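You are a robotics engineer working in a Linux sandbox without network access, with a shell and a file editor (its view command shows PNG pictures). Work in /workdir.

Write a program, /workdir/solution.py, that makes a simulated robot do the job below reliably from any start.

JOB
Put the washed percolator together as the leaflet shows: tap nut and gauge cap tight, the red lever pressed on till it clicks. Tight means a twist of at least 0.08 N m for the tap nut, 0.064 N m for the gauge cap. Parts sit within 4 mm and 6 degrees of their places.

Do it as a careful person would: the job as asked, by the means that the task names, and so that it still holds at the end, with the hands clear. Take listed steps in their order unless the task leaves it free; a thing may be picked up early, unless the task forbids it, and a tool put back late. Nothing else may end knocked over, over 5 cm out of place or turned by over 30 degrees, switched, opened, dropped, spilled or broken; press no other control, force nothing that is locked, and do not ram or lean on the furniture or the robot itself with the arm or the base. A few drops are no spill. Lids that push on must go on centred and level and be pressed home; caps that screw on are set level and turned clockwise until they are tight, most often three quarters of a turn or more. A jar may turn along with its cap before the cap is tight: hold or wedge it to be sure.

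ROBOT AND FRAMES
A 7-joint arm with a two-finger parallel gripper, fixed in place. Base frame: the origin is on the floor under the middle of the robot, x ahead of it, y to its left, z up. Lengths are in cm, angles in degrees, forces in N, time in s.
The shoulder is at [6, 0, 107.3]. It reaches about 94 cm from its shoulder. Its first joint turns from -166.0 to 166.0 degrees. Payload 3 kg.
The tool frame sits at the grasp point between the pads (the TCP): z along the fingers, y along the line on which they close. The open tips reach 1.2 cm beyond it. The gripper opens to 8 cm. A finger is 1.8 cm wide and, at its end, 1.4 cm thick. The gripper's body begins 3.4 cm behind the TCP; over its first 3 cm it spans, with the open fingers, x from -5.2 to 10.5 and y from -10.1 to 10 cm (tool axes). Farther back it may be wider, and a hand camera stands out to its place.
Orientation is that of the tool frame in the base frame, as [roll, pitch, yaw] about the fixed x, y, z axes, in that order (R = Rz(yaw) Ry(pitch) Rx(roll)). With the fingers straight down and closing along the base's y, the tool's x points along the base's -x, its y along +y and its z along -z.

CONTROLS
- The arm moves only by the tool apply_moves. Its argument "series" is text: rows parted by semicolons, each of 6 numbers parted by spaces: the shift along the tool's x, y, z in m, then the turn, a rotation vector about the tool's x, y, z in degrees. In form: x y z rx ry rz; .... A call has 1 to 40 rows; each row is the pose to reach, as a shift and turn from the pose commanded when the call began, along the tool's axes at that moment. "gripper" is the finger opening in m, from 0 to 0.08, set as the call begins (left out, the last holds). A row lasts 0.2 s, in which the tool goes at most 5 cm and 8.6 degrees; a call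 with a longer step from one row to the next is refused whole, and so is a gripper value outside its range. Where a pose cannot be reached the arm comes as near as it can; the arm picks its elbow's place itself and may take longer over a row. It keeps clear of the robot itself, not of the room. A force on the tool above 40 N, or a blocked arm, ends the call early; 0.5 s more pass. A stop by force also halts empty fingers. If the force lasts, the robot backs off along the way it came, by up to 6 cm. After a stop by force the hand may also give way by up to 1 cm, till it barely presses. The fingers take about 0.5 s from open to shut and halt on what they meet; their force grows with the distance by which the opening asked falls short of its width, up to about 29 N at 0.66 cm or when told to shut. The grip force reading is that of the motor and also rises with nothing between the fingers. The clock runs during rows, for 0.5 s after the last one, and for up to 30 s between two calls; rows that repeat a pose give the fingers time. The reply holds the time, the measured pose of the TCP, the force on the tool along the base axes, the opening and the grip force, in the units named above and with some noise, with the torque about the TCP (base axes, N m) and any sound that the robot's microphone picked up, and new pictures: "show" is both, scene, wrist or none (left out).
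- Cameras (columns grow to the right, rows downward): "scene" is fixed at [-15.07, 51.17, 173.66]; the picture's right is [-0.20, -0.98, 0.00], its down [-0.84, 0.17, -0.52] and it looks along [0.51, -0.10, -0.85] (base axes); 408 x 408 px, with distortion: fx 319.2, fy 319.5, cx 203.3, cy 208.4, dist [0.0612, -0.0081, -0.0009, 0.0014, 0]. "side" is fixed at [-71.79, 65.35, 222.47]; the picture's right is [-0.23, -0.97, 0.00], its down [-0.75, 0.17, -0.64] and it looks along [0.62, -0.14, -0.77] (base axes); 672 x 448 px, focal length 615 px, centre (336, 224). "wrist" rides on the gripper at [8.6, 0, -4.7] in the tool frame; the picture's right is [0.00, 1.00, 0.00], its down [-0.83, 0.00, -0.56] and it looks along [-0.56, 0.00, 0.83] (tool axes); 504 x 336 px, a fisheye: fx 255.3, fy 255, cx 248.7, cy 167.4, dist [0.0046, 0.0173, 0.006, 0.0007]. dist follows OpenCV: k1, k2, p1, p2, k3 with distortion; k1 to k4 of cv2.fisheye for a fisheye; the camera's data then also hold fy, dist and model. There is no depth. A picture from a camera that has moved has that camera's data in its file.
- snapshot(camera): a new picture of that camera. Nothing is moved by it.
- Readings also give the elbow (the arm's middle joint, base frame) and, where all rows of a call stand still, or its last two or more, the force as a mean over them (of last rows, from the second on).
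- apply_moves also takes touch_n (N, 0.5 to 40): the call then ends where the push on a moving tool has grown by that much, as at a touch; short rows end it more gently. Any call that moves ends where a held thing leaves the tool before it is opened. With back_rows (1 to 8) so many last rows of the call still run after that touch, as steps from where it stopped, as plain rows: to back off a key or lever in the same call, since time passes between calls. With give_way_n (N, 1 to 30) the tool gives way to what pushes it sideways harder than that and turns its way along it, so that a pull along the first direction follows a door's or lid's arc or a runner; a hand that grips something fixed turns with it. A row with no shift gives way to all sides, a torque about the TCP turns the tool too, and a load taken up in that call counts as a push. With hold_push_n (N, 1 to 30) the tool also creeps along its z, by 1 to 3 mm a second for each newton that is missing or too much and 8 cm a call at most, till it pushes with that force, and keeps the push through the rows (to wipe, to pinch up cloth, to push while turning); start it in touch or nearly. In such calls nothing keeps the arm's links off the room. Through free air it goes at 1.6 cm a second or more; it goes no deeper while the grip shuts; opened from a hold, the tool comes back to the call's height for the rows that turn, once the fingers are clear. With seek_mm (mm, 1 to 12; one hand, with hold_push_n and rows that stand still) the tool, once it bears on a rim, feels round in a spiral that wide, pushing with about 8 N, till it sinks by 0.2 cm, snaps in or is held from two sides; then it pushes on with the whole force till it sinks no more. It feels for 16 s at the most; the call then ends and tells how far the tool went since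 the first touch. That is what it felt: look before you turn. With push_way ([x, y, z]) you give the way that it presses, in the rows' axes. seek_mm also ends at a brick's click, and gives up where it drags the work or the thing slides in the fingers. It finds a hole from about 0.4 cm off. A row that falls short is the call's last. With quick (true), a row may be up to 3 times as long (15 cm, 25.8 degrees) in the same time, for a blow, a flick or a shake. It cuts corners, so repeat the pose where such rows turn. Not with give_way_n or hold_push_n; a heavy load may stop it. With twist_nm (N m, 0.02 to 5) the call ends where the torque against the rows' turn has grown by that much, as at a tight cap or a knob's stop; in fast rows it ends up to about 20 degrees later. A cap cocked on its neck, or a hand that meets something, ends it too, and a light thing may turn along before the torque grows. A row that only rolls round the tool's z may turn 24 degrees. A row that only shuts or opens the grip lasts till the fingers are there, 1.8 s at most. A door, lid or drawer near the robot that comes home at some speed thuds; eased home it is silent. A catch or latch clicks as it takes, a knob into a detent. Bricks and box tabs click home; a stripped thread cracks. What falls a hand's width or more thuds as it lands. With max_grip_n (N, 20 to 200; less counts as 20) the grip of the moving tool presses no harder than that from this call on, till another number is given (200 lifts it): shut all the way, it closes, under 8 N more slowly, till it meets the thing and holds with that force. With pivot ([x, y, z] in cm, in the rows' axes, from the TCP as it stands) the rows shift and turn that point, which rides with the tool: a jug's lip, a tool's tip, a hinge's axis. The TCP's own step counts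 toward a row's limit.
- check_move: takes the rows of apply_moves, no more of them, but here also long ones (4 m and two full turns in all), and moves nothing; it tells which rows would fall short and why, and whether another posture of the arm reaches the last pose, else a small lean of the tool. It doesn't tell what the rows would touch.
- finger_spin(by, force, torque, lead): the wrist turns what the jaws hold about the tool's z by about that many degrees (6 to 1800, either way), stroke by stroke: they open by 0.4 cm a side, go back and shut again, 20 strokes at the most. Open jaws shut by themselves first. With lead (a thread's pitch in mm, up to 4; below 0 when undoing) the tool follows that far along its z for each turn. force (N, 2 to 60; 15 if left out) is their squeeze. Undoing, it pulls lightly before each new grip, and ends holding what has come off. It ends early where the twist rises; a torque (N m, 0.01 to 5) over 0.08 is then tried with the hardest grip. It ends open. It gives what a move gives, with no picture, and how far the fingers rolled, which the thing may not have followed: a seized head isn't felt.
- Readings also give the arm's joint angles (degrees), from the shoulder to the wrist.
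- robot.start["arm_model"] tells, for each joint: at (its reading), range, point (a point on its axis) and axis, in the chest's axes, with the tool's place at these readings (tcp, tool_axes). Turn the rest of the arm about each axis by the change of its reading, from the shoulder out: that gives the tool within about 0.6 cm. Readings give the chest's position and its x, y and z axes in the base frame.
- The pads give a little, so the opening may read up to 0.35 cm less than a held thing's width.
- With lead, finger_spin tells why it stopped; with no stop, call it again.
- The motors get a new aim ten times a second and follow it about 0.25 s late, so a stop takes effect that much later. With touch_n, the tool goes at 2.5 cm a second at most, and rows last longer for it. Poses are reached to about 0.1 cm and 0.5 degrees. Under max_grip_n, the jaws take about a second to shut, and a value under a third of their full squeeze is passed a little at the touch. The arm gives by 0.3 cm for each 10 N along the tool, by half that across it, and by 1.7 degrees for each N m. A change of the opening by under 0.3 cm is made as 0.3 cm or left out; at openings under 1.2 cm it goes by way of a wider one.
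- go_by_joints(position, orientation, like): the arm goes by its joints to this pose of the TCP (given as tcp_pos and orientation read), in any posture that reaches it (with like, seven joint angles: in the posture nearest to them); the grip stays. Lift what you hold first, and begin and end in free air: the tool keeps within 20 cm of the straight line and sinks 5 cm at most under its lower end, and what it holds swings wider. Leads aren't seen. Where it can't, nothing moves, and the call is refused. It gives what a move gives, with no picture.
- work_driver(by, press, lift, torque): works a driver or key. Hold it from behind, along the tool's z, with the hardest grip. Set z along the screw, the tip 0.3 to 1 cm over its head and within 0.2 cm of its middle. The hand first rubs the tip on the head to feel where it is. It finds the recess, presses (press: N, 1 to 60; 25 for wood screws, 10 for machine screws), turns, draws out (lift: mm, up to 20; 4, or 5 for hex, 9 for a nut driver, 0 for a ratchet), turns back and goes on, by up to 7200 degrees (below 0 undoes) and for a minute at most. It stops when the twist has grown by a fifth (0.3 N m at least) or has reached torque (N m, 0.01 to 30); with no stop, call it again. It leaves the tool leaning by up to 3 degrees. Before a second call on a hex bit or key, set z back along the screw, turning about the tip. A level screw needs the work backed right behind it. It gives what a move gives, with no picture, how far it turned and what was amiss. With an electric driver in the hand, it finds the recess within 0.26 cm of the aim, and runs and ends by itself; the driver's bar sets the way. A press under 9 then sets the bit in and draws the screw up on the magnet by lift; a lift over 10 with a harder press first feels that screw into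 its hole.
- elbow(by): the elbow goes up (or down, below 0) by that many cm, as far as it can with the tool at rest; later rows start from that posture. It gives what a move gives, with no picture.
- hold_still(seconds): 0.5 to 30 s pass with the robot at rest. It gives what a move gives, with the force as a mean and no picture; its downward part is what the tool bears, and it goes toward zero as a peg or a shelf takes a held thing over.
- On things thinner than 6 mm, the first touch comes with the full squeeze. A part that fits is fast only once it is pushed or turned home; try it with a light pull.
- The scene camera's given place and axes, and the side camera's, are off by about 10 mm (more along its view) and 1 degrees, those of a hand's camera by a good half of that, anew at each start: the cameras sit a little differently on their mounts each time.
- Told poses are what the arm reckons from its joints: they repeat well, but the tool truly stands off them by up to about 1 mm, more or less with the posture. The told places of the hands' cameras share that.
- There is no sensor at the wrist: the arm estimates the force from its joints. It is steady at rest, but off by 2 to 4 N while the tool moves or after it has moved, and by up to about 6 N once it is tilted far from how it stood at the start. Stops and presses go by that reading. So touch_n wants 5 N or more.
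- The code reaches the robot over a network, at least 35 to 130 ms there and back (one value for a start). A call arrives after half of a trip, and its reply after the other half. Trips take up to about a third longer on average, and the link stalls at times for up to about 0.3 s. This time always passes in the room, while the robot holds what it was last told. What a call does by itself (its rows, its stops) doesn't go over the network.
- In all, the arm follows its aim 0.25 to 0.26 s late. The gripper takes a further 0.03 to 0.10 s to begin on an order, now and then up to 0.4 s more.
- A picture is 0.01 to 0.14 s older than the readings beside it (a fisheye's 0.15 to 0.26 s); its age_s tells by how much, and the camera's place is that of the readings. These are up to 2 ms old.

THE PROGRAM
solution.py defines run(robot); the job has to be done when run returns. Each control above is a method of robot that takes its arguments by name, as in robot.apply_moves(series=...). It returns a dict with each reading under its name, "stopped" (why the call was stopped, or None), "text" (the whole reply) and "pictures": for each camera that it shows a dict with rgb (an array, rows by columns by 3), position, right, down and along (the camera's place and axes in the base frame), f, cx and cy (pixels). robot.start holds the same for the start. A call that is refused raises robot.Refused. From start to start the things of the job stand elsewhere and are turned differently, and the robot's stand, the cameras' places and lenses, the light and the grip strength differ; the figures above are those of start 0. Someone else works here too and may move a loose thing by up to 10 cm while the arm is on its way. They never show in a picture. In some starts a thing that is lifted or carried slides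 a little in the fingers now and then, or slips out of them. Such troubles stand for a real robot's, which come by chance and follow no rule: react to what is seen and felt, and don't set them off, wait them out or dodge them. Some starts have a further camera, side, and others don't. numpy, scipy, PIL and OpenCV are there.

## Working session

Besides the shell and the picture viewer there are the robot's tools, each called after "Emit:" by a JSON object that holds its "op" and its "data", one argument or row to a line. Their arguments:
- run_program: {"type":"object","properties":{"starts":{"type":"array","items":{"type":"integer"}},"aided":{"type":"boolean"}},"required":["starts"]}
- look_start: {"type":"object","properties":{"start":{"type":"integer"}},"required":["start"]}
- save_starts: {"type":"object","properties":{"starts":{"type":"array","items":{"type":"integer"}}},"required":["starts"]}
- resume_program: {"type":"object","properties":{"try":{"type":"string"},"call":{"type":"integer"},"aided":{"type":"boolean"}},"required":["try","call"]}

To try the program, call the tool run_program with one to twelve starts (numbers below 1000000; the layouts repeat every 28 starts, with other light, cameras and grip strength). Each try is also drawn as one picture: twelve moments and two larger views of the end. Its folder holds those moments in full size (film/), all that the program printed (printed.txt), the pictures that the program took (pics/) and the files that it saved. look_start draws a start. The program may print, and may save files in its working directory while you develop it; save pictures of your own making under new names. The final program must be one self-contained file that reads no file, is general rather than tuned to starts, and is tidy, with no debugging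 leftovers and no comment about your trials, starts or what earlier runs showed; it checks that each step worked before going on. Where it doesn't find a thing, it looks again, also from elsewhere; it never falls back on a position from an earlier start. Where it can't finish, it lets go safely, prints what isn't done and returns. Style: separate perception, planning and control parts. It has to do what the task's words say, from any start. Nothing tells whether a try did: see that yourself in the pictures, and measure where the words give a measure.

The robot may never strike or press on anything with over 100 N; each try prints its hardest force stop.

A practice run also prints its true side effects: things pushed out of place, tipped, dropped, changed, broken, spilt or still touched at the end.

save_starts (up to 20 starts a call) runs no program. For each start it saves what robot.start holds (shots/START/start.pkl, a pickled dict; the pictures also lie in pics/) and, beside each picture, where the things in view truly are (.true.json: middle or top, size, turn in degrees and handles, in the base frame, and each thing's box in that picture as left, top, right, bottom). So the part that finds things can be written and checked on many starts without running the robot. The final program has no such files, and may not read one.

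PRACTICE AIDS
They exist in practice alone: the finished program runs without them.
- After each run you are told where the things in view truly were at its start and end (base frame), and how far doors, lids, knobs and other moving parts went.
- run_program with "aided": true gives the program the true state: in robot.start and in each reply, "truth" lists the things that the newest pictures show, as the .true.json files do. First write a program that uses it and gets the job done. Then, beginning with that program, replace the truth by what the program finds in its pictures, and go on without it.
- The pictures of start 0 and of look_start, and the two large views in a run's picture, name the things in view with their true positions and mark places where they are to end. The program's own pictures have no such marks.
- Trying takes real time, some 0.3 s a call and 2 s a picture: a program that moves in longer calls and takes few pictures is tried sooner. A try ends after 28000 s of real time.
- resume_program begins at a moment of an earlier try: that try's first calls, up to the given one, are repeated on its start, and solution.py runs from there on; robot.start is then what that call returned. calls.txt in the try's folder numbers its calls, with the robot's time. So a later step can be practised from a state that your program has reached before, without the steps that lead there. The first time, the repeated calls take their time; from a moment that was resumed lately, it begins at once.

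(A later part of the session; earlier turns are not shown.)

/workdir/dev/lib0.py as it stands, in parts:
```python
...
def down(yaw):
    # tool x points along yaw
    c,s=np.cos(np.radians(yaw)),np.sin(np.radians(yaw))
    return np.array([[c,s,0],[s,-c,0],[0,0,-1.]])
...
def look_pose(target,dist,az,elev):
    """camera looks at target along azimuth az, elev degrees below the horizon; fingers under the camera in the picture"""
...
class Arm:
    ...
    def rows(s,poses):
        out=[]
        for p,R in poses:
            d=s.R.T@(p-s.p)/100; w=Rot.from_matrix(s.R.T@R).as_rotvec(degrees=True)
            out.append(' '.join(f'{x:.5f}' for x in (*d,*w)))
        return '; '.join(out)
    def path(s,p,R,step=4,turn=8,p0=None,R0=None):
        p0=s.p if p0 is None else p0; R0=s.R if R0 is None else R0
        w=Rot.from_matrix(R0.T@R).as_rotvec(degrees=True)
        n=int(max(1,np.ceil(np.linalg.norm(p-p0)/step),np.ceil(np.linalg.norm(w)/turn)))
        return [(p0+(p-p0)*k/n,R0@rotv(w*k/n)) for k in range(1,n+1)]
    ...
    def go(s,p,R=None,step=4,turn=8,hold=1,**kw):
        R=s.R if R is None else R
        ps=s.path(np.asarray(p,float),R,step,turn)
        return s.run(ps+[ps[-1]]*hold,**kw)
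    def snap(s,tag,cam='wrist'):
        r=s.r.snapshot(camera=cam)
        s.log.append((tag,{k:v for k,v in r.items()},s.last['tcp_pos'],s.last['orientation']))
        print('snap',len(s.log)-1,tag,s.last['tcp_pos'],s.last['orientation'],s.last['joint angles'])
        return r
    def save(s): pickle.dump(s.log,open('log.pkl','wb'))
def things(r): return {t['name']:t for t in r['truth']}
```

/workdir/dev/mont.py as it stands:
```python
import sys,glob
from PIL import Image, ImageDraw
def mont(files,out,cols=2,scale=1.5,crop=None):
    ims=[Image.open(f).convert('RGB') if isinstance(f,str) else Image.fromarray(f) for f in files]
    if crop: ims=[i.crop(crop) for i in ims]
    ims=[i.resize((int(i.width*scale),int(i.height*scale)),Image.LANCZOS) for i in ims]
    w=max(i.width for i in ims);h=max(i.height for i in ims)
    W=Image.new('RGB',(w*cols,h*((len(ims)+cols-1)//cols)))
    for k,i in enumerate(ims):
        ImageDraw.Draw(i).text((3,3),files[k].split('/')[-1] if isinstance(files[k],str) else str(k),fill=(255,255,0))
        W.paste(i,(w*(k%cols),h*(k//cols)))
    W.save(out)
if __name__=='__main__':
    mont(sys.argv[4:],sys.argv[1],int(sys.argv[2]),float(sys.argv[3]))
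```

View /workdir/view/a.png

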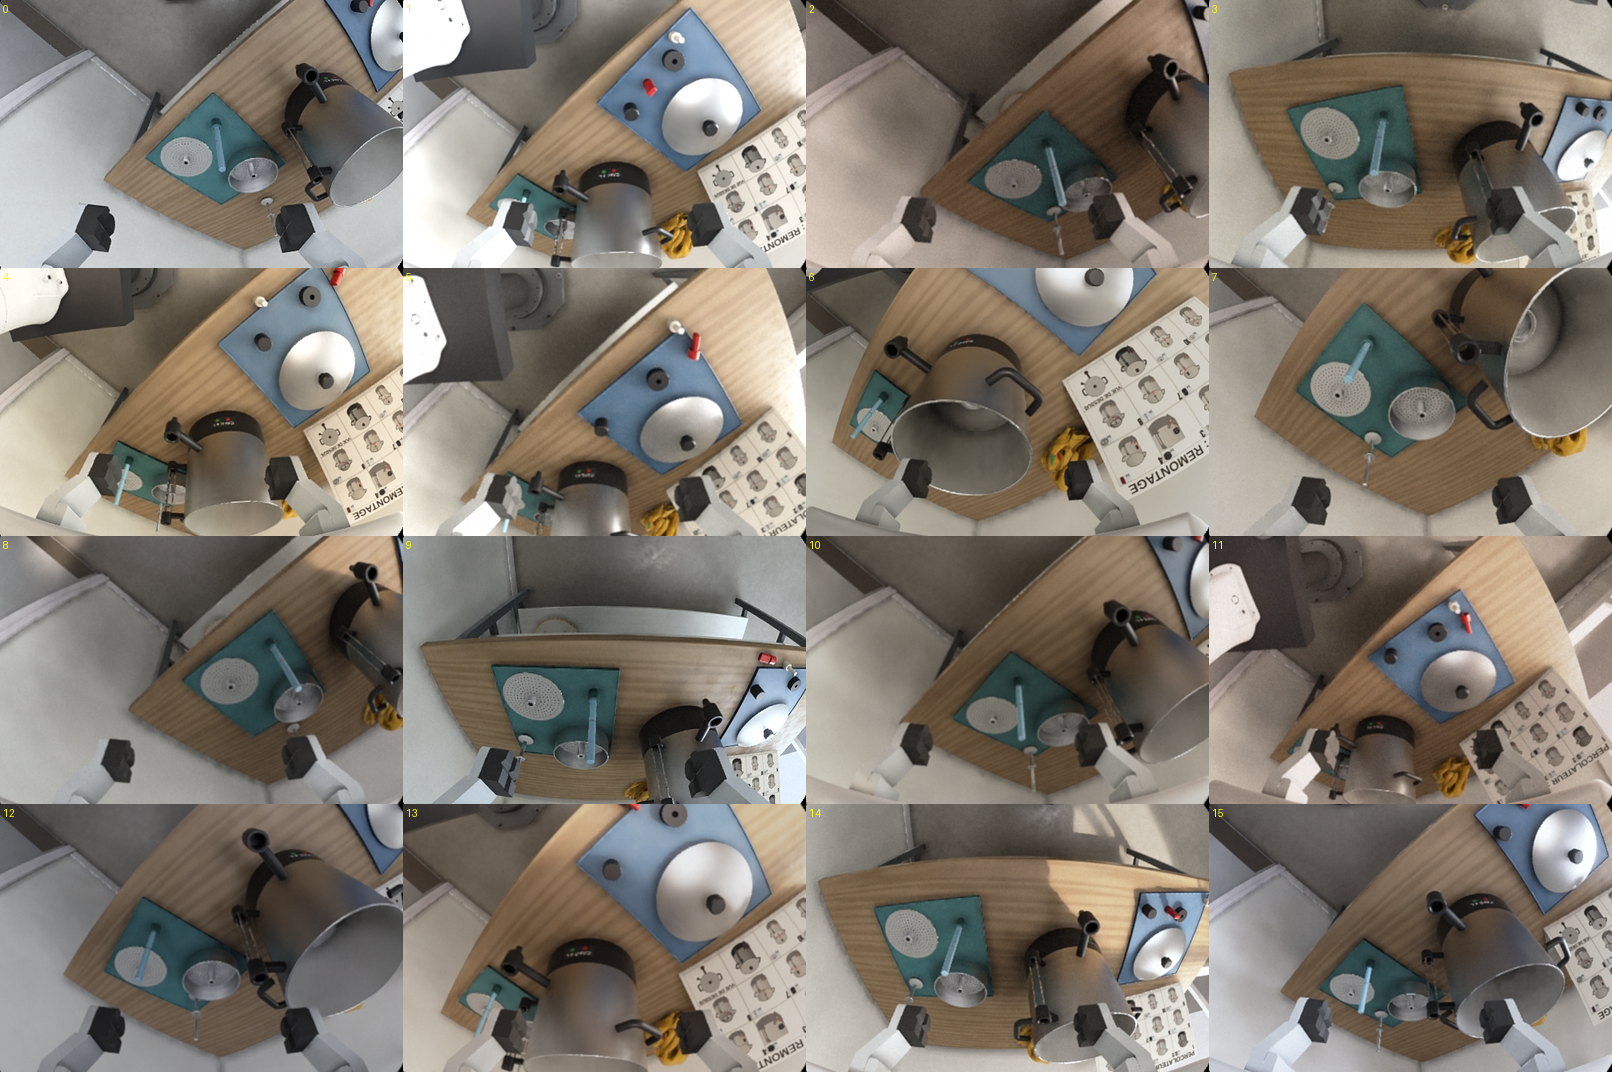

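```bash
cd /workdir; cat > dev/cam0.py <<'E'
import numpy as np, cv2, pickle, json, glob
from scipy.spatial.transform import Rotation as Rot
from scipy.optimize import least_squares
from PIL import Image
np.set_printoptions(precision=3,suppress=True,linewidth=160)
MP=np.array([8.565,0,-4.778]); MR=np.array([[0,1,0],[-.8267,0,-.5627],[-.5627,0,.8267]]).T
MR=Rot.from_matrix(MR).as_matrix()
class View:
    def __init__(s,c):
        s.rgb=c['rgb']; s.f=np.array([c['f'],c.get('fy',c['f'])]); s.c=np.array([c['cx'],c['cy']]); s.k=np.array(c['dist'])
        R=Rot.from_matrix(np.array([c['right'],c['down'],c['along']]).T).as_matrix()
        s.TR=R@MR.T; s.Tp=np.array(c['position'])-s.TR@MP
        s.set(np.zeros(6))
    def set(s,h):
        s.p=s.Tp+s.TR@(MP+h[:3]); s.R=s.TR@Rot.from_rotvec(h[3:6],degrees=True).as_matrix()@MR
    def proj(s,X):
        q=(np.asarray(X,float)-s.p)@s.R
        r=np.hypot(q[...,0],q[...,1])+1e-12; t=np.arctan2(r,q[...,2]); t2=t*t; k=s.k
        d=t*(1+t2*(k[0]+t2*(k[1]+t2*(k[2]+t2*k[3]))))
        return q[...,:2]*(d/r)[...,None]*s.f+s.c
    def rays(s,uv):
        m=(np.asarray(uv,float)-s.c)/s.f; d=np.hypot(m[...,0],m[...,1])+1e-12; t=d.copy(); k=s.k
        for _ in range(8):
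            t2=t*t; t=d/(1+t2*(k[0]+t2*(k[1]+t2*(k[2]+t2*k[3]))))
        q=np.concatenate([m*(np.sin(t)/d)[...,None],np.cos(t)[...,None]],-1)
        return q@s.R.T
def load(png):
    c=json.load(open(png[:-4]+'.json')); c['rgb']=np.array(Image.open(png).convert('RGB')); v=View(c); v.name=png; return v
def load_run(d): return [load(f) for f in sorted(glob.glob(d+'/pics/*wrist.png'))]
def tri(views,uvs):
    A=np.zeros((3,3));b=np.zeros(3)
    for v,uv in zip(views,uvs):
        d=v.rays(uv); M=np.eye(3)-np.outer(d,d); A+=M; b+=M@v.p
    return np.linalg.solve(A,b)
def sift_calib(V,verbose=True):
    sift=cv2.SIFT_create(contrastThreshold=0.02,enable_precise_upscale=True)
    F=[]
    for v in V:
        m=np.full(v.rgb.shape[:2],255,np.uint8); m[235:,:175]=0; m[235:,325:]=0
        k,d=sift.detectAndCompute(cv2.cvtColor(v.rgb,cv2.COLOR_RGB2GRAY),m)
        F.append((np.array([a.pt for a in k]),d))
    bf=cv2.BFMatcher(); P=[]
    for i in range(len(V)):
        for j in range(i):
            if np.linalg.norm(V[i].p-V[j].p)<2: continue
            mm=[a for a,b in bf.knnMatch(F[i][1],F[j][1],k=2) if a.distance<.7*b.distance]
            if len(mm)<8: continue
            a=F[i][0][[m.queryIdx for m in mm]]; b=F[j][0][[m.trainIdx for m in mm]]
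            P.append((i,j,(V[i].rays(a)@V[i].R),(V[j].rays(b)@V[j].R)))
    def res(h):
        for v in V: v.set(h)
        o=[]
        for i,j,a,b in P:
            a=a@V[i].R.T;b=b@V[j].R.T;t=V[j].p-V[i].p;t=t/np.linalg.norm(t)
            na=np.cross(t,a);nb=np.cross(t,b)
            o.append(255*(na*b).sum(1)/np.sqrt((na*na).sum(1)+(nb*nb).sum(1)))
        return np.concatenate(o)
    h=np.zeros(6)
    for sc in (4,1,.4):
        r=least_squares(res,h,loss='cauchy',f_scale=sc,diff_step=None,x_scale=1.0); h=r.x
    e=res(h)
    if verbose: print('h',h,'n',len(e),'inl',(abs(e)<1).sum(),'med',np.median(abs(e)),'sd',np.sqrt(np.diag(np.linalg.inv(r.jac.T@r.jac)))*.4)
    return h
E
cat > dev/t1.py <<'E'
import sys; sys.path.insert(0,'dev')
from cam0 import *
A=load_run('runs/004_start0');B=load_run('runs/005_start0')
sift_calib(A);sift_calib(B);sift_calib(B[:7]);sift_calib(B[7:]);h=sift_calib(A+B)
np.save('dev/h0.npy',h)
E
time python3 dev/t1.py
```

```text
h [ -0.574 -21.648   3.42   -0.303  -0.194   0.3  ] n 2027 inl 1185 med 0.6106186616846184 sd [0.423 0.528 0.661 0.027 0.109 0.02 ]
h [-0.589  0.25   0.65  -0.194 -0.223  0.337] n 2365 inl 808 med 7.838906925927121 sd [0.039 0.056 0.064 0.026 0.052 0.044]
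h [-0.72   0.255  0.655 -0.254 -0.032  0.493] n 620 inl 376 med 0.6099428918366596 sd [0.089 0.095 0.089 0.077 0.099 0.118]
h [-0.467 -2.193  0.745 -0.166 -0.704  0.026] n 965 inl 271 med 12.339339964991591 sd [0.091 0.083 0.133 0.082 0.147 0.076]/workdir/dev/cam0.py:54: RuntimeWarning: invalid value encountered in divide
  a=a@V[i].R.T;b=b@V[j].R.T;t=V[j].p-V[i].p;t=t/np.linalg.norm(t)
Traceback (most recent call last):
  File "/workdir/dev/t1.py", line 4, in <module>
    sift_calib(A);sift_calib(B);sift_calib(B[:7]);sift_calib(B[7:]);h=sift_calib(A+B)
                                                                      ~~~~~~~~~~^^^^^
  File "/workdir/dev/cam0.py", line 60, in sift_calib
    r=least_squares(res,h,loss='cauchy',f_scale=sc,diff_step=None,x_scale=1.0); h=r.x
ValueError: Residuals are not finite in the initial point.

real	0m13.346s
user	0m19.590s
sys	0m0.800s
```

```bash
cd /workdir; cat dev/lib0.py > solution.py; cat >> solution.py <<'E'
def run(robot):
    A=Arm(robot)
    T=things(robot.start)
    def view(tag,c,dist,az,el):
        p,R=look_pose(c,dist,az,el)
        t=robot.check_move(series=A.rows([(p,R)]))['text']
        if 'every row' not in t: print(tag,t); return
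        A.go(p,R,hold=2); A.snap(tag)
    def up(z=108): A.go([A.p[0],A.p[1],z])
    az=45
    f=np.array([np.cos(np.radians(az)),np.sin(np.radians(az)),0]); l=np.array([-f[1],f[0],0])
    c=np.array(T['percolator']['centre'])+4.7*f; c[2]=0
    Z=np.array([0,0,1.])
    for y in (-100,-50,0,50,100):
        A.go(c-6*f+112*Z,down(225+y),hold=2); A.snap('roll')
    tap=c-18*f
    for y in (-60,0,60):
        A.go(tap+104*Z,down(225+y),hold=2); A.snap('tap')
    A.go(tap+104*Z,down(225))
    for y in (-20,20):
        A.go(tap+92*Z,down(225+y),hold=2); A.snap('tap')
    A.go(tap+92*Z,down(225))
    for g in (.05,.02,0):
        A.go(A.p,gripper=g,hold=3); A.snap('grip')
    A.go(A.p,gripper=.08,hold=3)
    up(106)
    g=c-9.5*f-9.5*l
    for y in (-45,45,110):
        A.go(g+104*Z,down(225+y),hold=2); A.snap('gauge')
    A.go(g+104*Z,down(225+45))
    view('gauge',g+96*Z,15,90,30)
    up(106)
    view('gauge',g+96*Z,15,45,30)
    up(106)
    A.go([45,5,106],down(180))
    A.go([70,25,106],down(200))
    s=np.array(T['pump stem']['centre'])
    view('stem',s,20,22,20)
    view('stem',s,26,22,35)
    A.save()
E
```

```text
(no output)
```

Emit:
{"op": "run_program", "data": {
  "starts": [0],
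  "aided": true
}}

```text
start 0: the program ran to its end; ended at 65 s after 53 calls; force stops 0; side effects: none; picture: runs/006_start0/film.png
truly, at the start (base frame, cm): percolator middle [48.0, 37.4, 86.3], turned -45.0 degrees; tap plunger middle [5.5, 53.4, 77.2], turned -120.0 degrees; sight tube middle [55.0, 12.6, 83.1], turned -44.0 degrees; pump stem middle [88.4, 32.8, 81.6], turned 115.0 degrees; filter basket middle [69.5, 23.3, 77.3], turned -44.0 degrees; spreader plate middle [66.6, 4.9, 75.8], turned -44.0 degrees; percolator lid middle [26.9, 60.1, 77.4], turned -40.0 degrees; tap nut middle [12.2, 52.9, 75.7], turned -81.0 degrees; tap lever middle [20.3, 47.2, 75.8], turned 4.0 degrees; gauge cap middle [23.3, 44.1, 76.3], turned -27.0 degrees
truly, at the end (base frame, cm): percolator middle [48.0, 37.4, 86.3], turned -45.0 degrees; tap plunger middle [5.5, 53.4, 77.2], turned -120.0 degrees; sight tube middle [55.0, 12.6, 83.1], turned -44.0 degrees; pump stem middle [88.4, 32.8, 81.6], turned 115.0 degrees; filter basket middle [69.5, 23.3, 77.3], turned -44.0 degrees; spreader plate middle [66.6, 4.9, 75.8], turned -44.0 degrees; percolator lid middle [26.9, 60.1, 77.4], turned -40.0 degrees; tap nut middle [12.2, 52.9, 75.7], turned -81.0 degrees; tap lever middle [20.3, 47.2, 75.8], turned 4.0 degrees; gauge cap middle [23.3, 44.1, 76.3], turned -27.0 degrees; teal parts tray middle [68.0, 13.9, 75.9], turned -44.0 degrees; yellow t-shirt middle [77.8, 66.1, 77.8], its own corners (two of the hem, then the upper outer ends) [[84.6, 71.3, 74.2], [79.5, 63.8, 74.1], [69.5, 71.9, 74.1], [87.2, 64.9, 74.2]], the middle of its top edge [67.3, 64.1, 74.1], 17% lying open
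snap 0 roll [47.14, 36.52, 111.99] [-179.9, 0.0, 124.7] [13.8, -1.6, 27.5, 112.9, 0.8, 68.6, 96.2]
snap 1 roll [47.07, 36.44, 112.0] [-180.0, -0.2, 175.1] [14.6, -1.7, 26.6, 113.0, 1.0, 68.7, 45.8]
snap 2 roll [47.11, 36.41, 112.01] [-179.9, 0.0, -135.0] [15.5, -1.7, 25.8, 113.1, 0.7, 68.5, -4.0]
snap 3 roll [47.07, 36.45, 112.01] [179.9, 0.0, -85.1] [16.4, -1.7, 25.0, 113.0, 0.8, 68.6, -53.9]
snap 4 roll [47.11, 36.4, 112.01] [179.8, 0.0, -35.0] [17.2, -1.6, 24.1, 112.9, 0.7, 68.7, -104.0]
snap 5 tap [38.61, 27.96, 104.02] [179.8, 0.0, 165.0] [6.1, -21.9, 33.2, 142.9, 14.3, 56.4, 44.4]
snap 6 tap [38.64, 27.99, 104.02] [179.7, 0.0, -134.9] [16.0, -19.8, 23.7, 142.8, 9.8, 55.9, -12.3]
snap 7 tap [38.65, 28.01, 104.03] [179.8, -0.1, -75.0] [25.0, -18.7, 15.1, 142.8, 5.9, 55.7, -69.0]
snap 8 tap [38.61, 28.03, 92.03] [179.9, 0.0, -155.0] [10.1, -5.8, 31.2, 150.1, 5.4, 35.1, 11.7]
snap 9 tap [38.57, 28.02, 92.02] [179.8, -0.1, -115.1] [13.2, -5.6, 28.0, 150.0, 4.9, 35.2, -27.7]
snap 10 grip [38.66, 27.98, 92.02] [179.9, 0.0, -134.9] [12.0, -5.6, 29.1, 150.0, 5.0, 35.1, -8.2]
snap 11 grip [38.66, 27.98, 92.02] [179.9, 0.0, -134.9] [12.0, -5.6, 29.1, 150.0, 5.0, 35.1, -8.2]
snap 12 grip [38.66, 27.98, 92.02] [179.9, 0.0, -134.9] [12.0, -5.6, 29.1, 150.0, 5.0, 35.1, -8.2]
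snap 13 gauge [51.4, 27.2, 104.0] [179.9, 0.0, 179.9] [3.8, -1.5, 27.0, 124.9, 0.9, 56.3, 30.4]
snap 14 gauge [51.37, 27.31, 104.03] [-179.9, 0.0, -90.2] [5.7, -1.3, 25.3, 124.8, 0.6, 56.4, -59.2]
snap 15 gauge [51.33, 27.29, 104.02] [-179.9, 0.0, -25.0] [6.9, -1.4, 24.0, 124.8, 0.8, 56.4, -124.6]
snap 16 gauge [51.42, 24.03, 103.07] [179.9, 25.9, -90.0] [5.6, -6.7, 16.5, 135.4, 36.6, 46.9, -92.4]
snap 17 gauge [49.13, 25.0, 103.04] [179.7, 25.8, -135.2] [-0.4, -15.5, 31.9, 147.6, 35.7, 24.1, -42.6]
snap 18 stem [80.04, 29.36, 89.68] [-180.0, 35.5, -158.0] [0.6, 48.8, 22.4, 88.2, -47.0, 13.7, 31.5]
snap 19 stem [77.69, 28.47, 95.18] [180.0, 21.0, -158.0] [-5.6, 43.0, 33.8, 87.4, -34.6, 37.6, 18.9]
```

```bash
cd /workdir; F=($(ls runs/006_start0/pics/*wrist.png)); echo ${#F[@]}; python3 dev/mont.py view/a.png 3 1.1 ${F[@]:1:21}
```

```text
21
```

View /workdir/view/a.png

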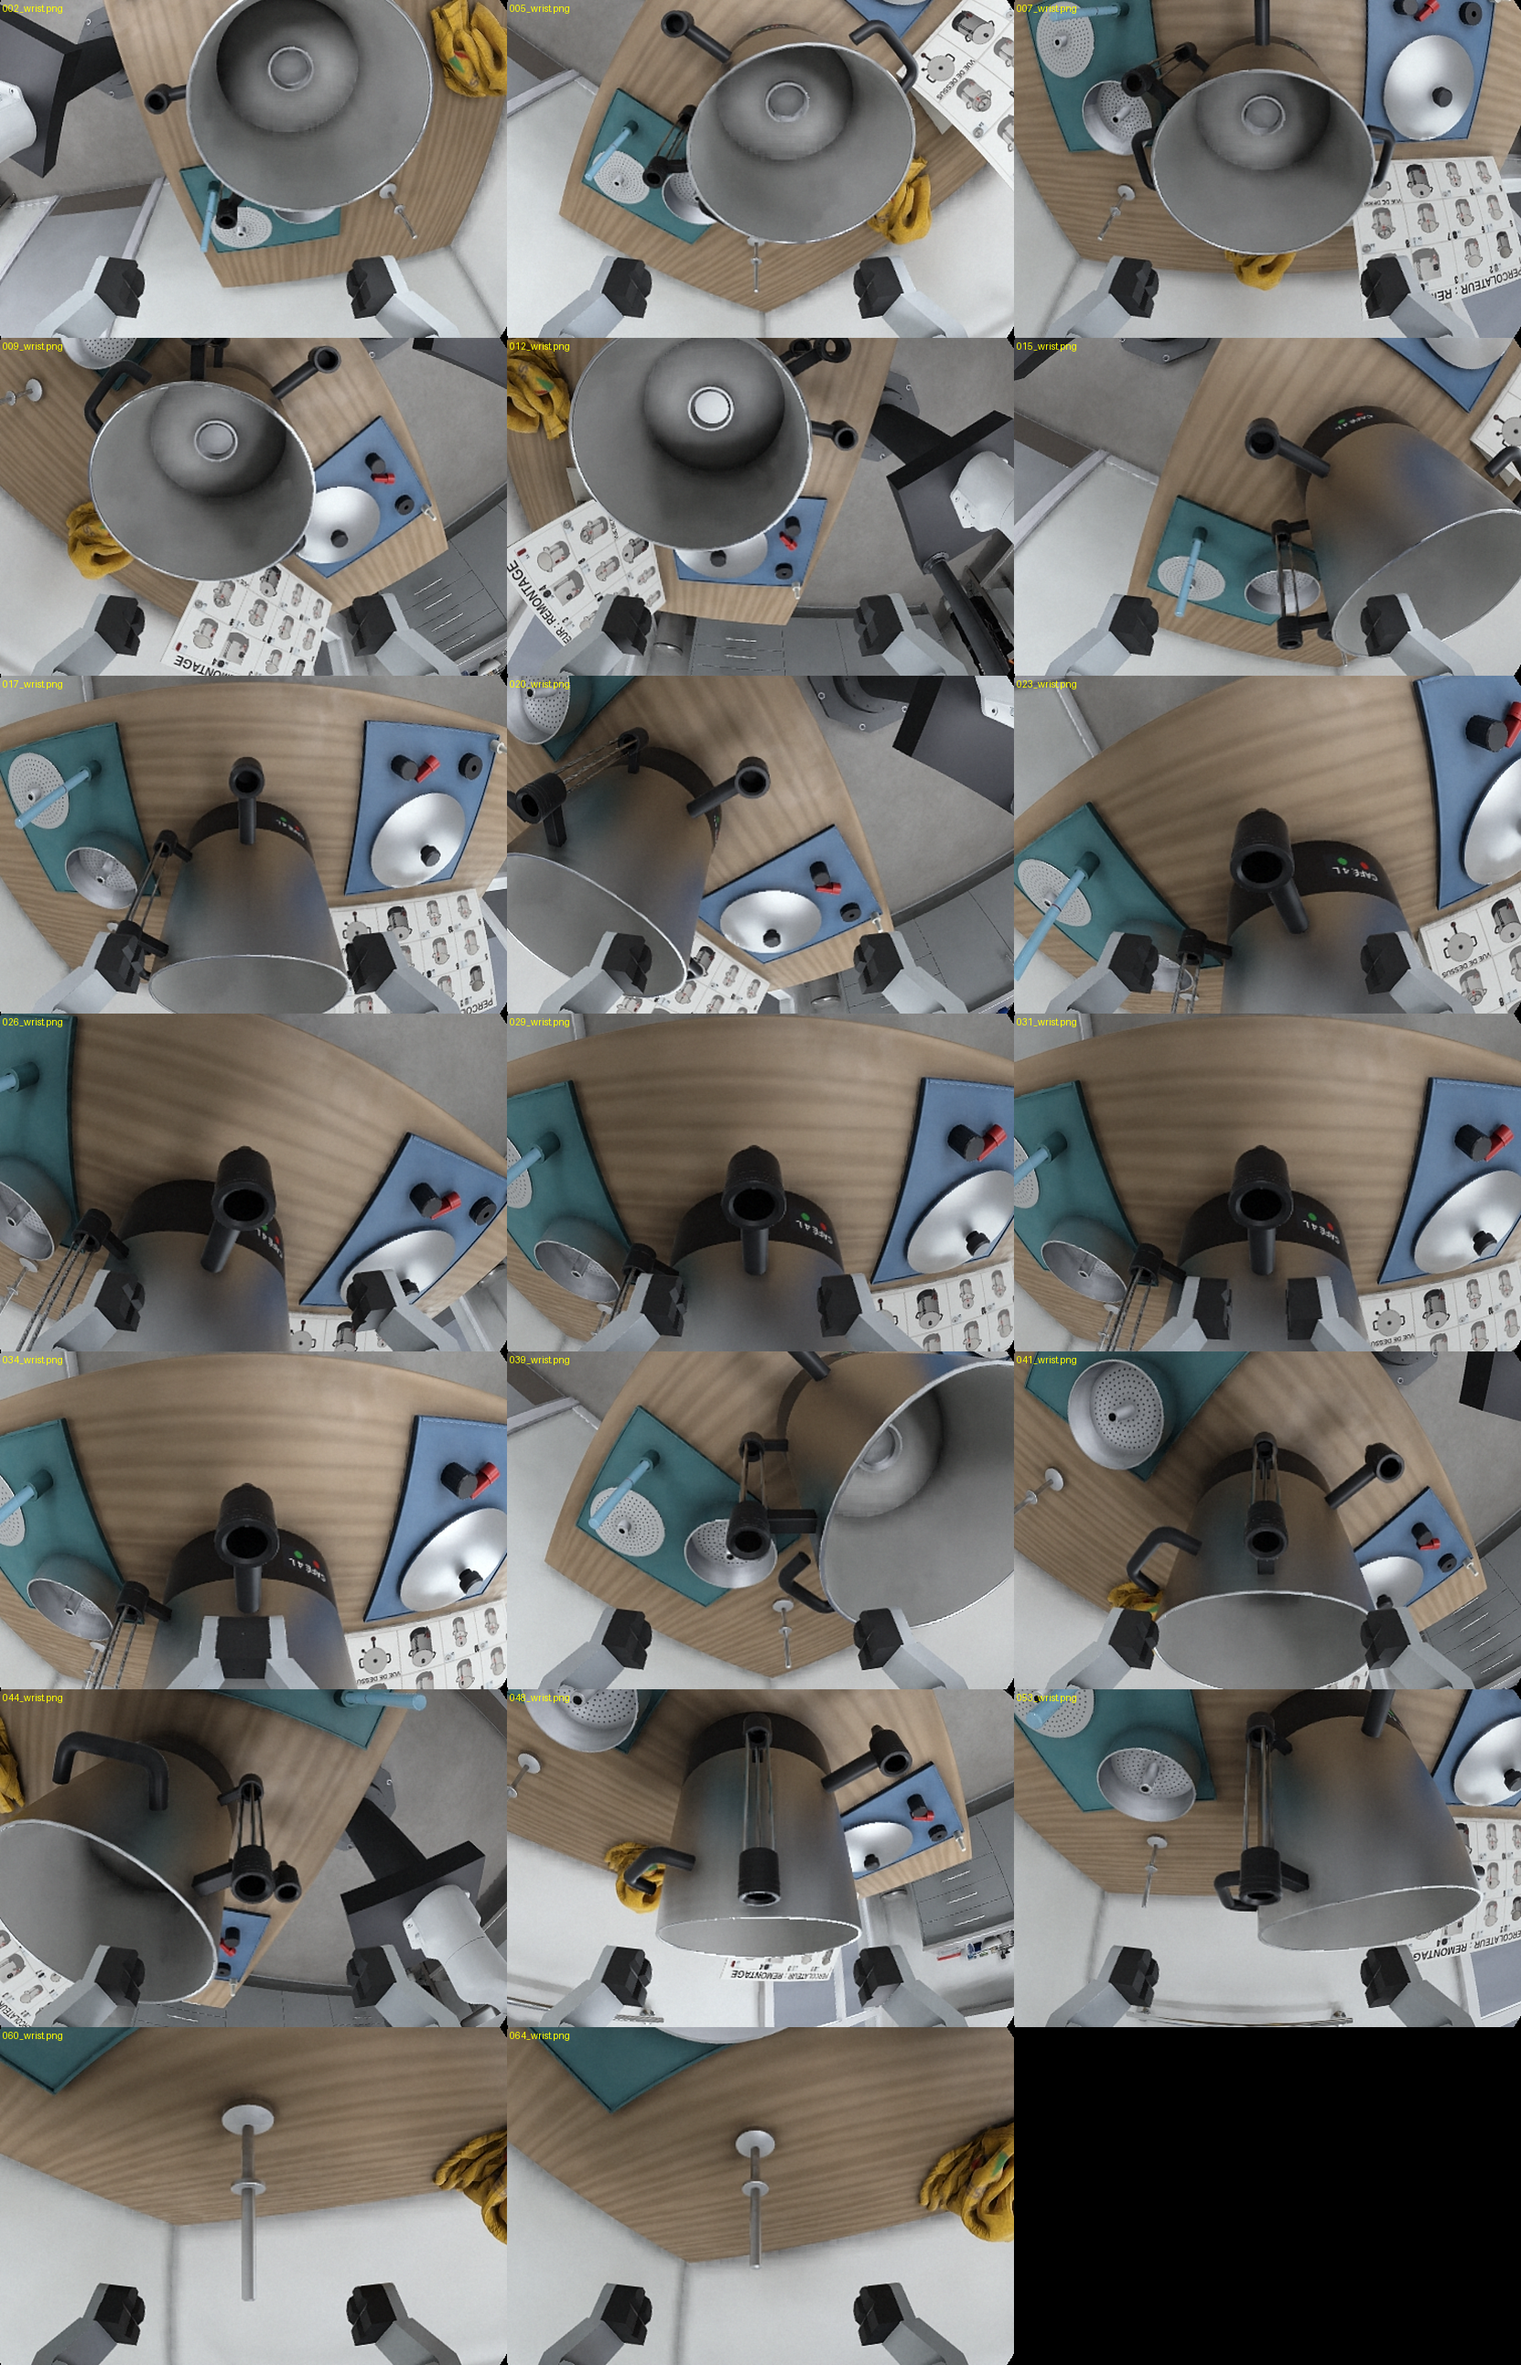

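```bash
cd /workdir; cat > dev/circ.py <<'E'
import sys; sys.path.insert(0,'dev')
from cam0 import *
from mont import mont
def prep(v):
    if not hasattr(v,'img'): v.img=cv2.GaussianBlur(v.rgb.astype(np.float32),(0,0),0.6)
def edge_search(v,uv,n,L,mode=0):
    prep(v)
    s=np.arange(-L-1,L+1.01,.25,dtype=np.float32)
    q=(uv[:,None]+n[:,None]*s[None,:,None]).astype(np.float32)
    P=cv2.remap(v.img,q[...,0],q[...,1],cv2.INTER_CUBIC,borderMode=cv2.BORDER_REPLICATE)
    if mode==2:
        g=P.mean(2); g=g[:,4:-4]-.5*(g[:,:-8]+g[:,8:]); g=np.maximum(g,0)*3; s=s[4:-4]
    else:
        d=P[:,4:]-P[:,:-4]; s=s[2:-2]
        g=np.linalg.norm(d,axis=2) if mode==0 else np.maximum(mode*d.sum(2)/1.73,0)
    pk=np.zeros_like(g); pk[:,1:-1]=np.where((g[:,1:-1]>=g[:,:-2])&(g[:,1:-1]>g[:,2:]),g[:,1:-1],0)
    i=np.clip((pk*np.exp(-.5*(s/L)**2)).argmax(1),1,len(s)-2); a=np.arange(len(i))
    den=g[a,i-1]-2*g[a,i]+g[a,i+1]
    off=s[i]+.125*(g[a,i-1]-g[a,i+1])/np.minimum(den,-1e-6)
    return np.where(pk[a,i]>0,off,0),pk[a,i]
def inside(uv):
    u,w=uv[:,0],uv[:,1]
    return (u>3)&(u<500)&(w>3)&(w<332)&~((w>245)&((u<155)|(u>335)))
def circle(c,r,n=72,a0=0,a1=360):
    a=np.radians(np.linspace(a0,a1,n,endpoint=False)); return np.stack([c[0]+r*np.cos(a),c[1]+r*np.sin(a),np.full(n,c[2])],1),np.stack([-np.sin(a),np.cos(a),0*a],1)
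def fit(model,x0,Ls=(6,4,2.5,1.5,1.5),verbose=True):
    """model(x)-> list of (view, pts, tangents, mode)"""
    x=np.array(x0,float)
    for L in Ls:
        obs=[]
        for v,X,T,mode in model(x):
            uv=v.proj(X); t=v.proj(X+.01*T)-uv; t/=np.linalg.norm(t,axis=1)[:,None]; n=np.stack([t[:,1],-t[:,0]],1)
            if np.sum((uv-uv.mean(0))*n)<0: n=-n
            off,g=edge_search(v,uv,n,L,mode)
            obs.append((uv+n*off[:,None],n,inside(uv)*np.clip((g-2)/10,0,1)))
        def res(x): return np.concatenate([((v.proj(X)-e)*n).sum(1)*w for (v,X,T,m),(e,n,w) in zip(model(x),obs)]+[(x-x0)*.3])
        x=least_squares(res,x,loss='cauchy',f_scale=L/4,max_nfev=8).x
    if verbose: print(' med',[round(float(np.median(abs(((v.proj(X)-e)*n).sum(1))[w>.5])),2) if (w>.5).any() else None for (v,X,T,m),(e,n,w) in zip(model(x),obs)])
    return x
def crop(v,centre,half,pts=(),size=400,gain=1.):
    c=v.proj(np.array(centre,float)); hp=half*255/np.linalg.norm(v.p-centre); s=size/(2*hp)
    M=np.array([[s,0,size/2-s*c[0]],[0,s,size/2-s*c[1]]])
    im=cv2.warpAffine(v.rgb,M,(size,size),flags=cv2.INTER_CUBIC)
    im=(255*(im/255.)**(1/gain)).astype(np.uint8)
    for X in pts:
        for u in v.proj(X)@M[:,:2].T+M[:,2]:
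            if abs(u).max()<1e4: cv2.circle(im,(int(u[0]*8),int(u[1]*8)),6,(0,255,0),-1,cv2.LINE_AA,3)
    return im
def section(v,base,rmax,z0,z1,px=60,gain=1.,axis=(0,0,1),grid=True):
    """resample the vertical plane through base that faces the camera, with a cm grid"""
    base=np.array(base,float); axis=np.array(axis,float); s=np.cross(axis,v.p-base); s/=np.linalg.norm(s)
    r=np.arange(-rmax,rmax,1/px); z=np.arange(z1,z0,-1/px)
    q=v.proj(base+r[None,:,None]*s+z[:,None,None]*axis).astype(np.float32)
    im=cv2.remap(v.rgb,q[...,0],q[...,1],cv2.INTER_CUBIC); im=(255*(im/255.)**(1/gain)).astype(np.uint8)
    if grid:
      for k in range(int(np.ceil(z0)),int(z1)+1):
        y=int((z1-k)*px); cv2.putText(im,str(k),(0,y),0,.4,(255,255,0))
        for j in np.arange(-int(rmax),int(rmax)+.1,.5): cv2.circle(im,(int((j+rmax)*px),y),1,(0,255,0),-1)
    return im
E
cat > dev/t2.py <<'E'
import sys; sys.path.insert(0,'dev')
from circ import *
A=load_run('runs/005_start0')[1:];B=load_run('runs/006_start0')[1:]
rimv=B[:5]+A[:3]+[B[5],B[13],B[14],B[15],B[16],B[17]]
def model(x):
    o=[]
    for v in A+B: v.set(x[:6])
    for v in rimv: o.append((v,*circle(x[6:9],x[9],120),2))
    for v in (A[0],A[1],A[2],A[15],A[16],A[17],B[13]): o.append((v,*circle(x[10:13],x[13],72),-1))
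    return o
x=fit(model,[-.6,.25,.65,-.2,-.2,.3, 51.3,40.7,98.6,10, 66.6,4.9,75,7.2],Ls=(10,8,6,4,2.5,1.5,1.5,1.5))
print(x); np.save('dev/h0.npy',x[:6])
model(x)
mont([crop(v,x[6:9],14,[circle(x[6:9],x[9],40)[0]],530) for v in rimv[:6]],'view/a.png',3,1)
E
time python3 dev/t2.py
```

```text
 med [0.25, 0.35, 0.17, 0.32, 0.31, 0.16, 0.67, 0.39, 0.24, 0.94, 0.36, 0.46, 0.26, 0.34, 0.13, 0.12, 0.28, 0.56, 0.24, 0.14, 0.16]
[-0.498  0.283  0.719 -0.116 -0.072  0.052 50.977 40.584 98.563  9.831 66.542  4.997 75.226  7.174]
real	0m5.146s
user	0m6.711s
sys	0m0.345s
```

View /workdir/view/a.png

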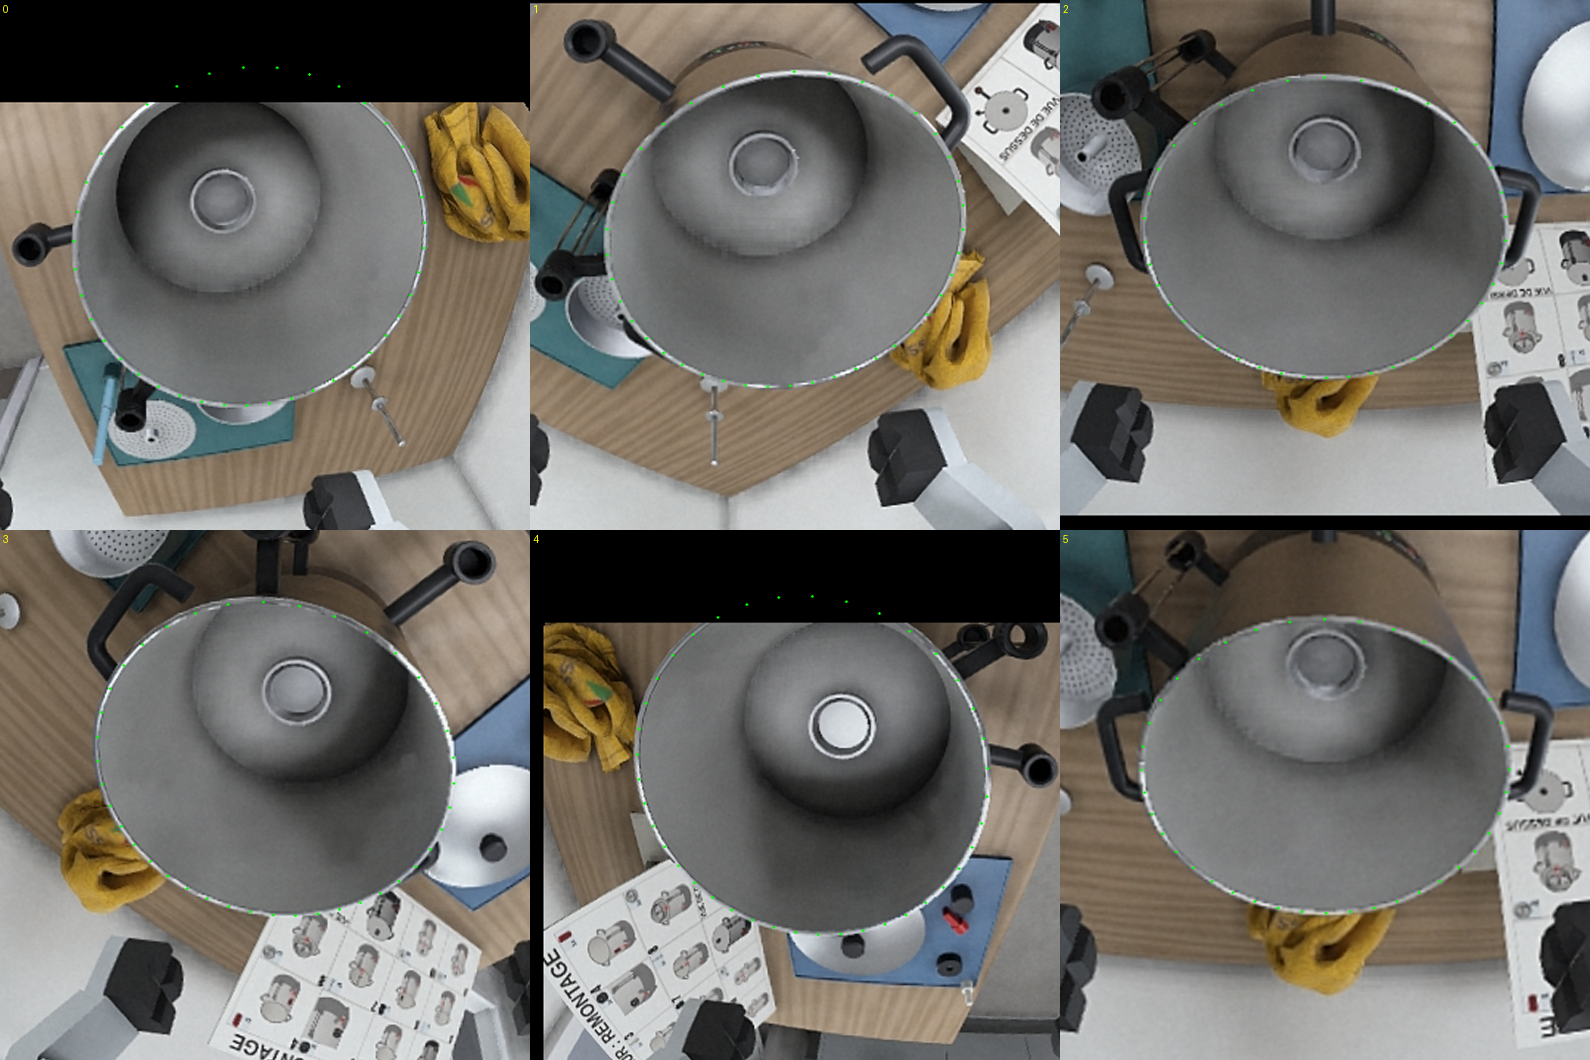

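```bash
cd /workdir; cat > dev/t3.py <<'E'
import sys; sys.path.insert(0,'dev')
from circ import *
A=load_run('runs/005_start0')[1:];B=load_run('runs/006_start0')[1:]
h=np.load('dev/h0.npy')
for v in A+B: v.set(h)
C=np.array([50.977,40.584,98.563])
tap=tri([B[5],B[6],B[7],B[8],B[9]],[(246,101),(245,108),(246,105),(246,191),(245,191)]); print(tap,np.linalg.norm(tap[:2]-C[:2]))
g=tri([B[13],B[14],B[15],B[16]],[(241,187),(252,188),(251,196),(251,207)]); print(g,np.linalg.norm(g[:2]-C[:2]))
def model(x):
    o=[]
    for v in (B[5],B[6],B[7],B[8],B[9],B[10],A[3],A[4],A[5]): o.append((v,*circle(x[:3],x[3],48),1))
    return o
t=fit(model,[*tap,1.1],Ls=(4,3,2,1.5,1.5)); print('tap',t,np.linalg.norm(t[:2]-C[:2]),np.degrees(np.arctan2(*(t[:2]-C[:2])[::-1])))
def model(x):
    o=[]
    for v in (B[13],B[14],B[15],B[16],B[2],B[1]): o.append((v,*circle(x[:3],x[3],48),1))
    return o
g=fit(model,[*g,.75],Ls=(4,3,2,1.5,1.5)); print('gauge',g,np.linalg.norm(g[:2]-C[:2]),np.degrees(np.arctan2(*(g[:2]-C[:2])[::-1])))
def model(x):
    o=[]
    for v in (B[0],B[1],B[2],B[3],B[4],A[0],A[1],A[2]): o.append((v,*circle(x[:3],x[3],48),2))
    return o
w=fit(model,[*C[:2],81,2.7],Ls=(5,4,3,2,1.5,1.5)); print('well',w)
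def model(x):
    o=[]
    for v in (B[0],B[3],B[4],A[1]): o.append((v,*circle(x[:3],x[3],48),1))
    return o
fl=fit(model,[*C[:2],80,9.7],Ls=(5,4,3,2,1.5,1.5)); print('floor',fl)
ims=[crop(v,t[:3],3,[circle(t,t[3],24)[0]],gain=2) for v in (B[5],B[7],B[8],A[5])]+[crop(v,g[:3],2.5,[circle(g,g[3],24)[0]],gain=2) for v in (B[13],B[15],B[16],B[4])]+[crop(v,w[:3],4.5,[circle(w,w[3],24)[0]]) for v in (B[1],B[4],A[0],A[1])]
mont(ims,'view/a.png',4,1)
mont([section(B[16],[*g[:2],0],3,78,99,40,2),section(B[17],[*g[:2],0],5,78,99,40,2),section(A[5],[*t[:2],0],3,76,88,70,2),section(B[16],[*t[:2],0],3,76,88,70,2)],'view/b.png',4,1)
E
python3 dev/t3.py
```

```text
[38.549 28.168 86.208] 17.56701820164116
[50.978 27.068 98.514] 13.515959856148859
 med [0.41, 0.81, 0.63, 0.68, 0.33, 0.23, 0.16, 0.29, 0.47]
tap [38.696 28.189 86.085  1.047] 17.448912998732208 -134.73630233239814
 med [0.32, 0.37, 0.39, 0.36, 0.31, 0.26]
gauge [51.067 27.034 98.505  0.662] 13.549925594046956 -89.62145432504902
 med [0.21, 0.19, 0.25, 0.3, 0.28, 0.18, 0.66, 0.44]
well [51.072 40.598 83.058  2.835]
 med [0.15, 0.51, 0.3, 0.47]
floor [51.09  40.589 82.085  9.745]
```

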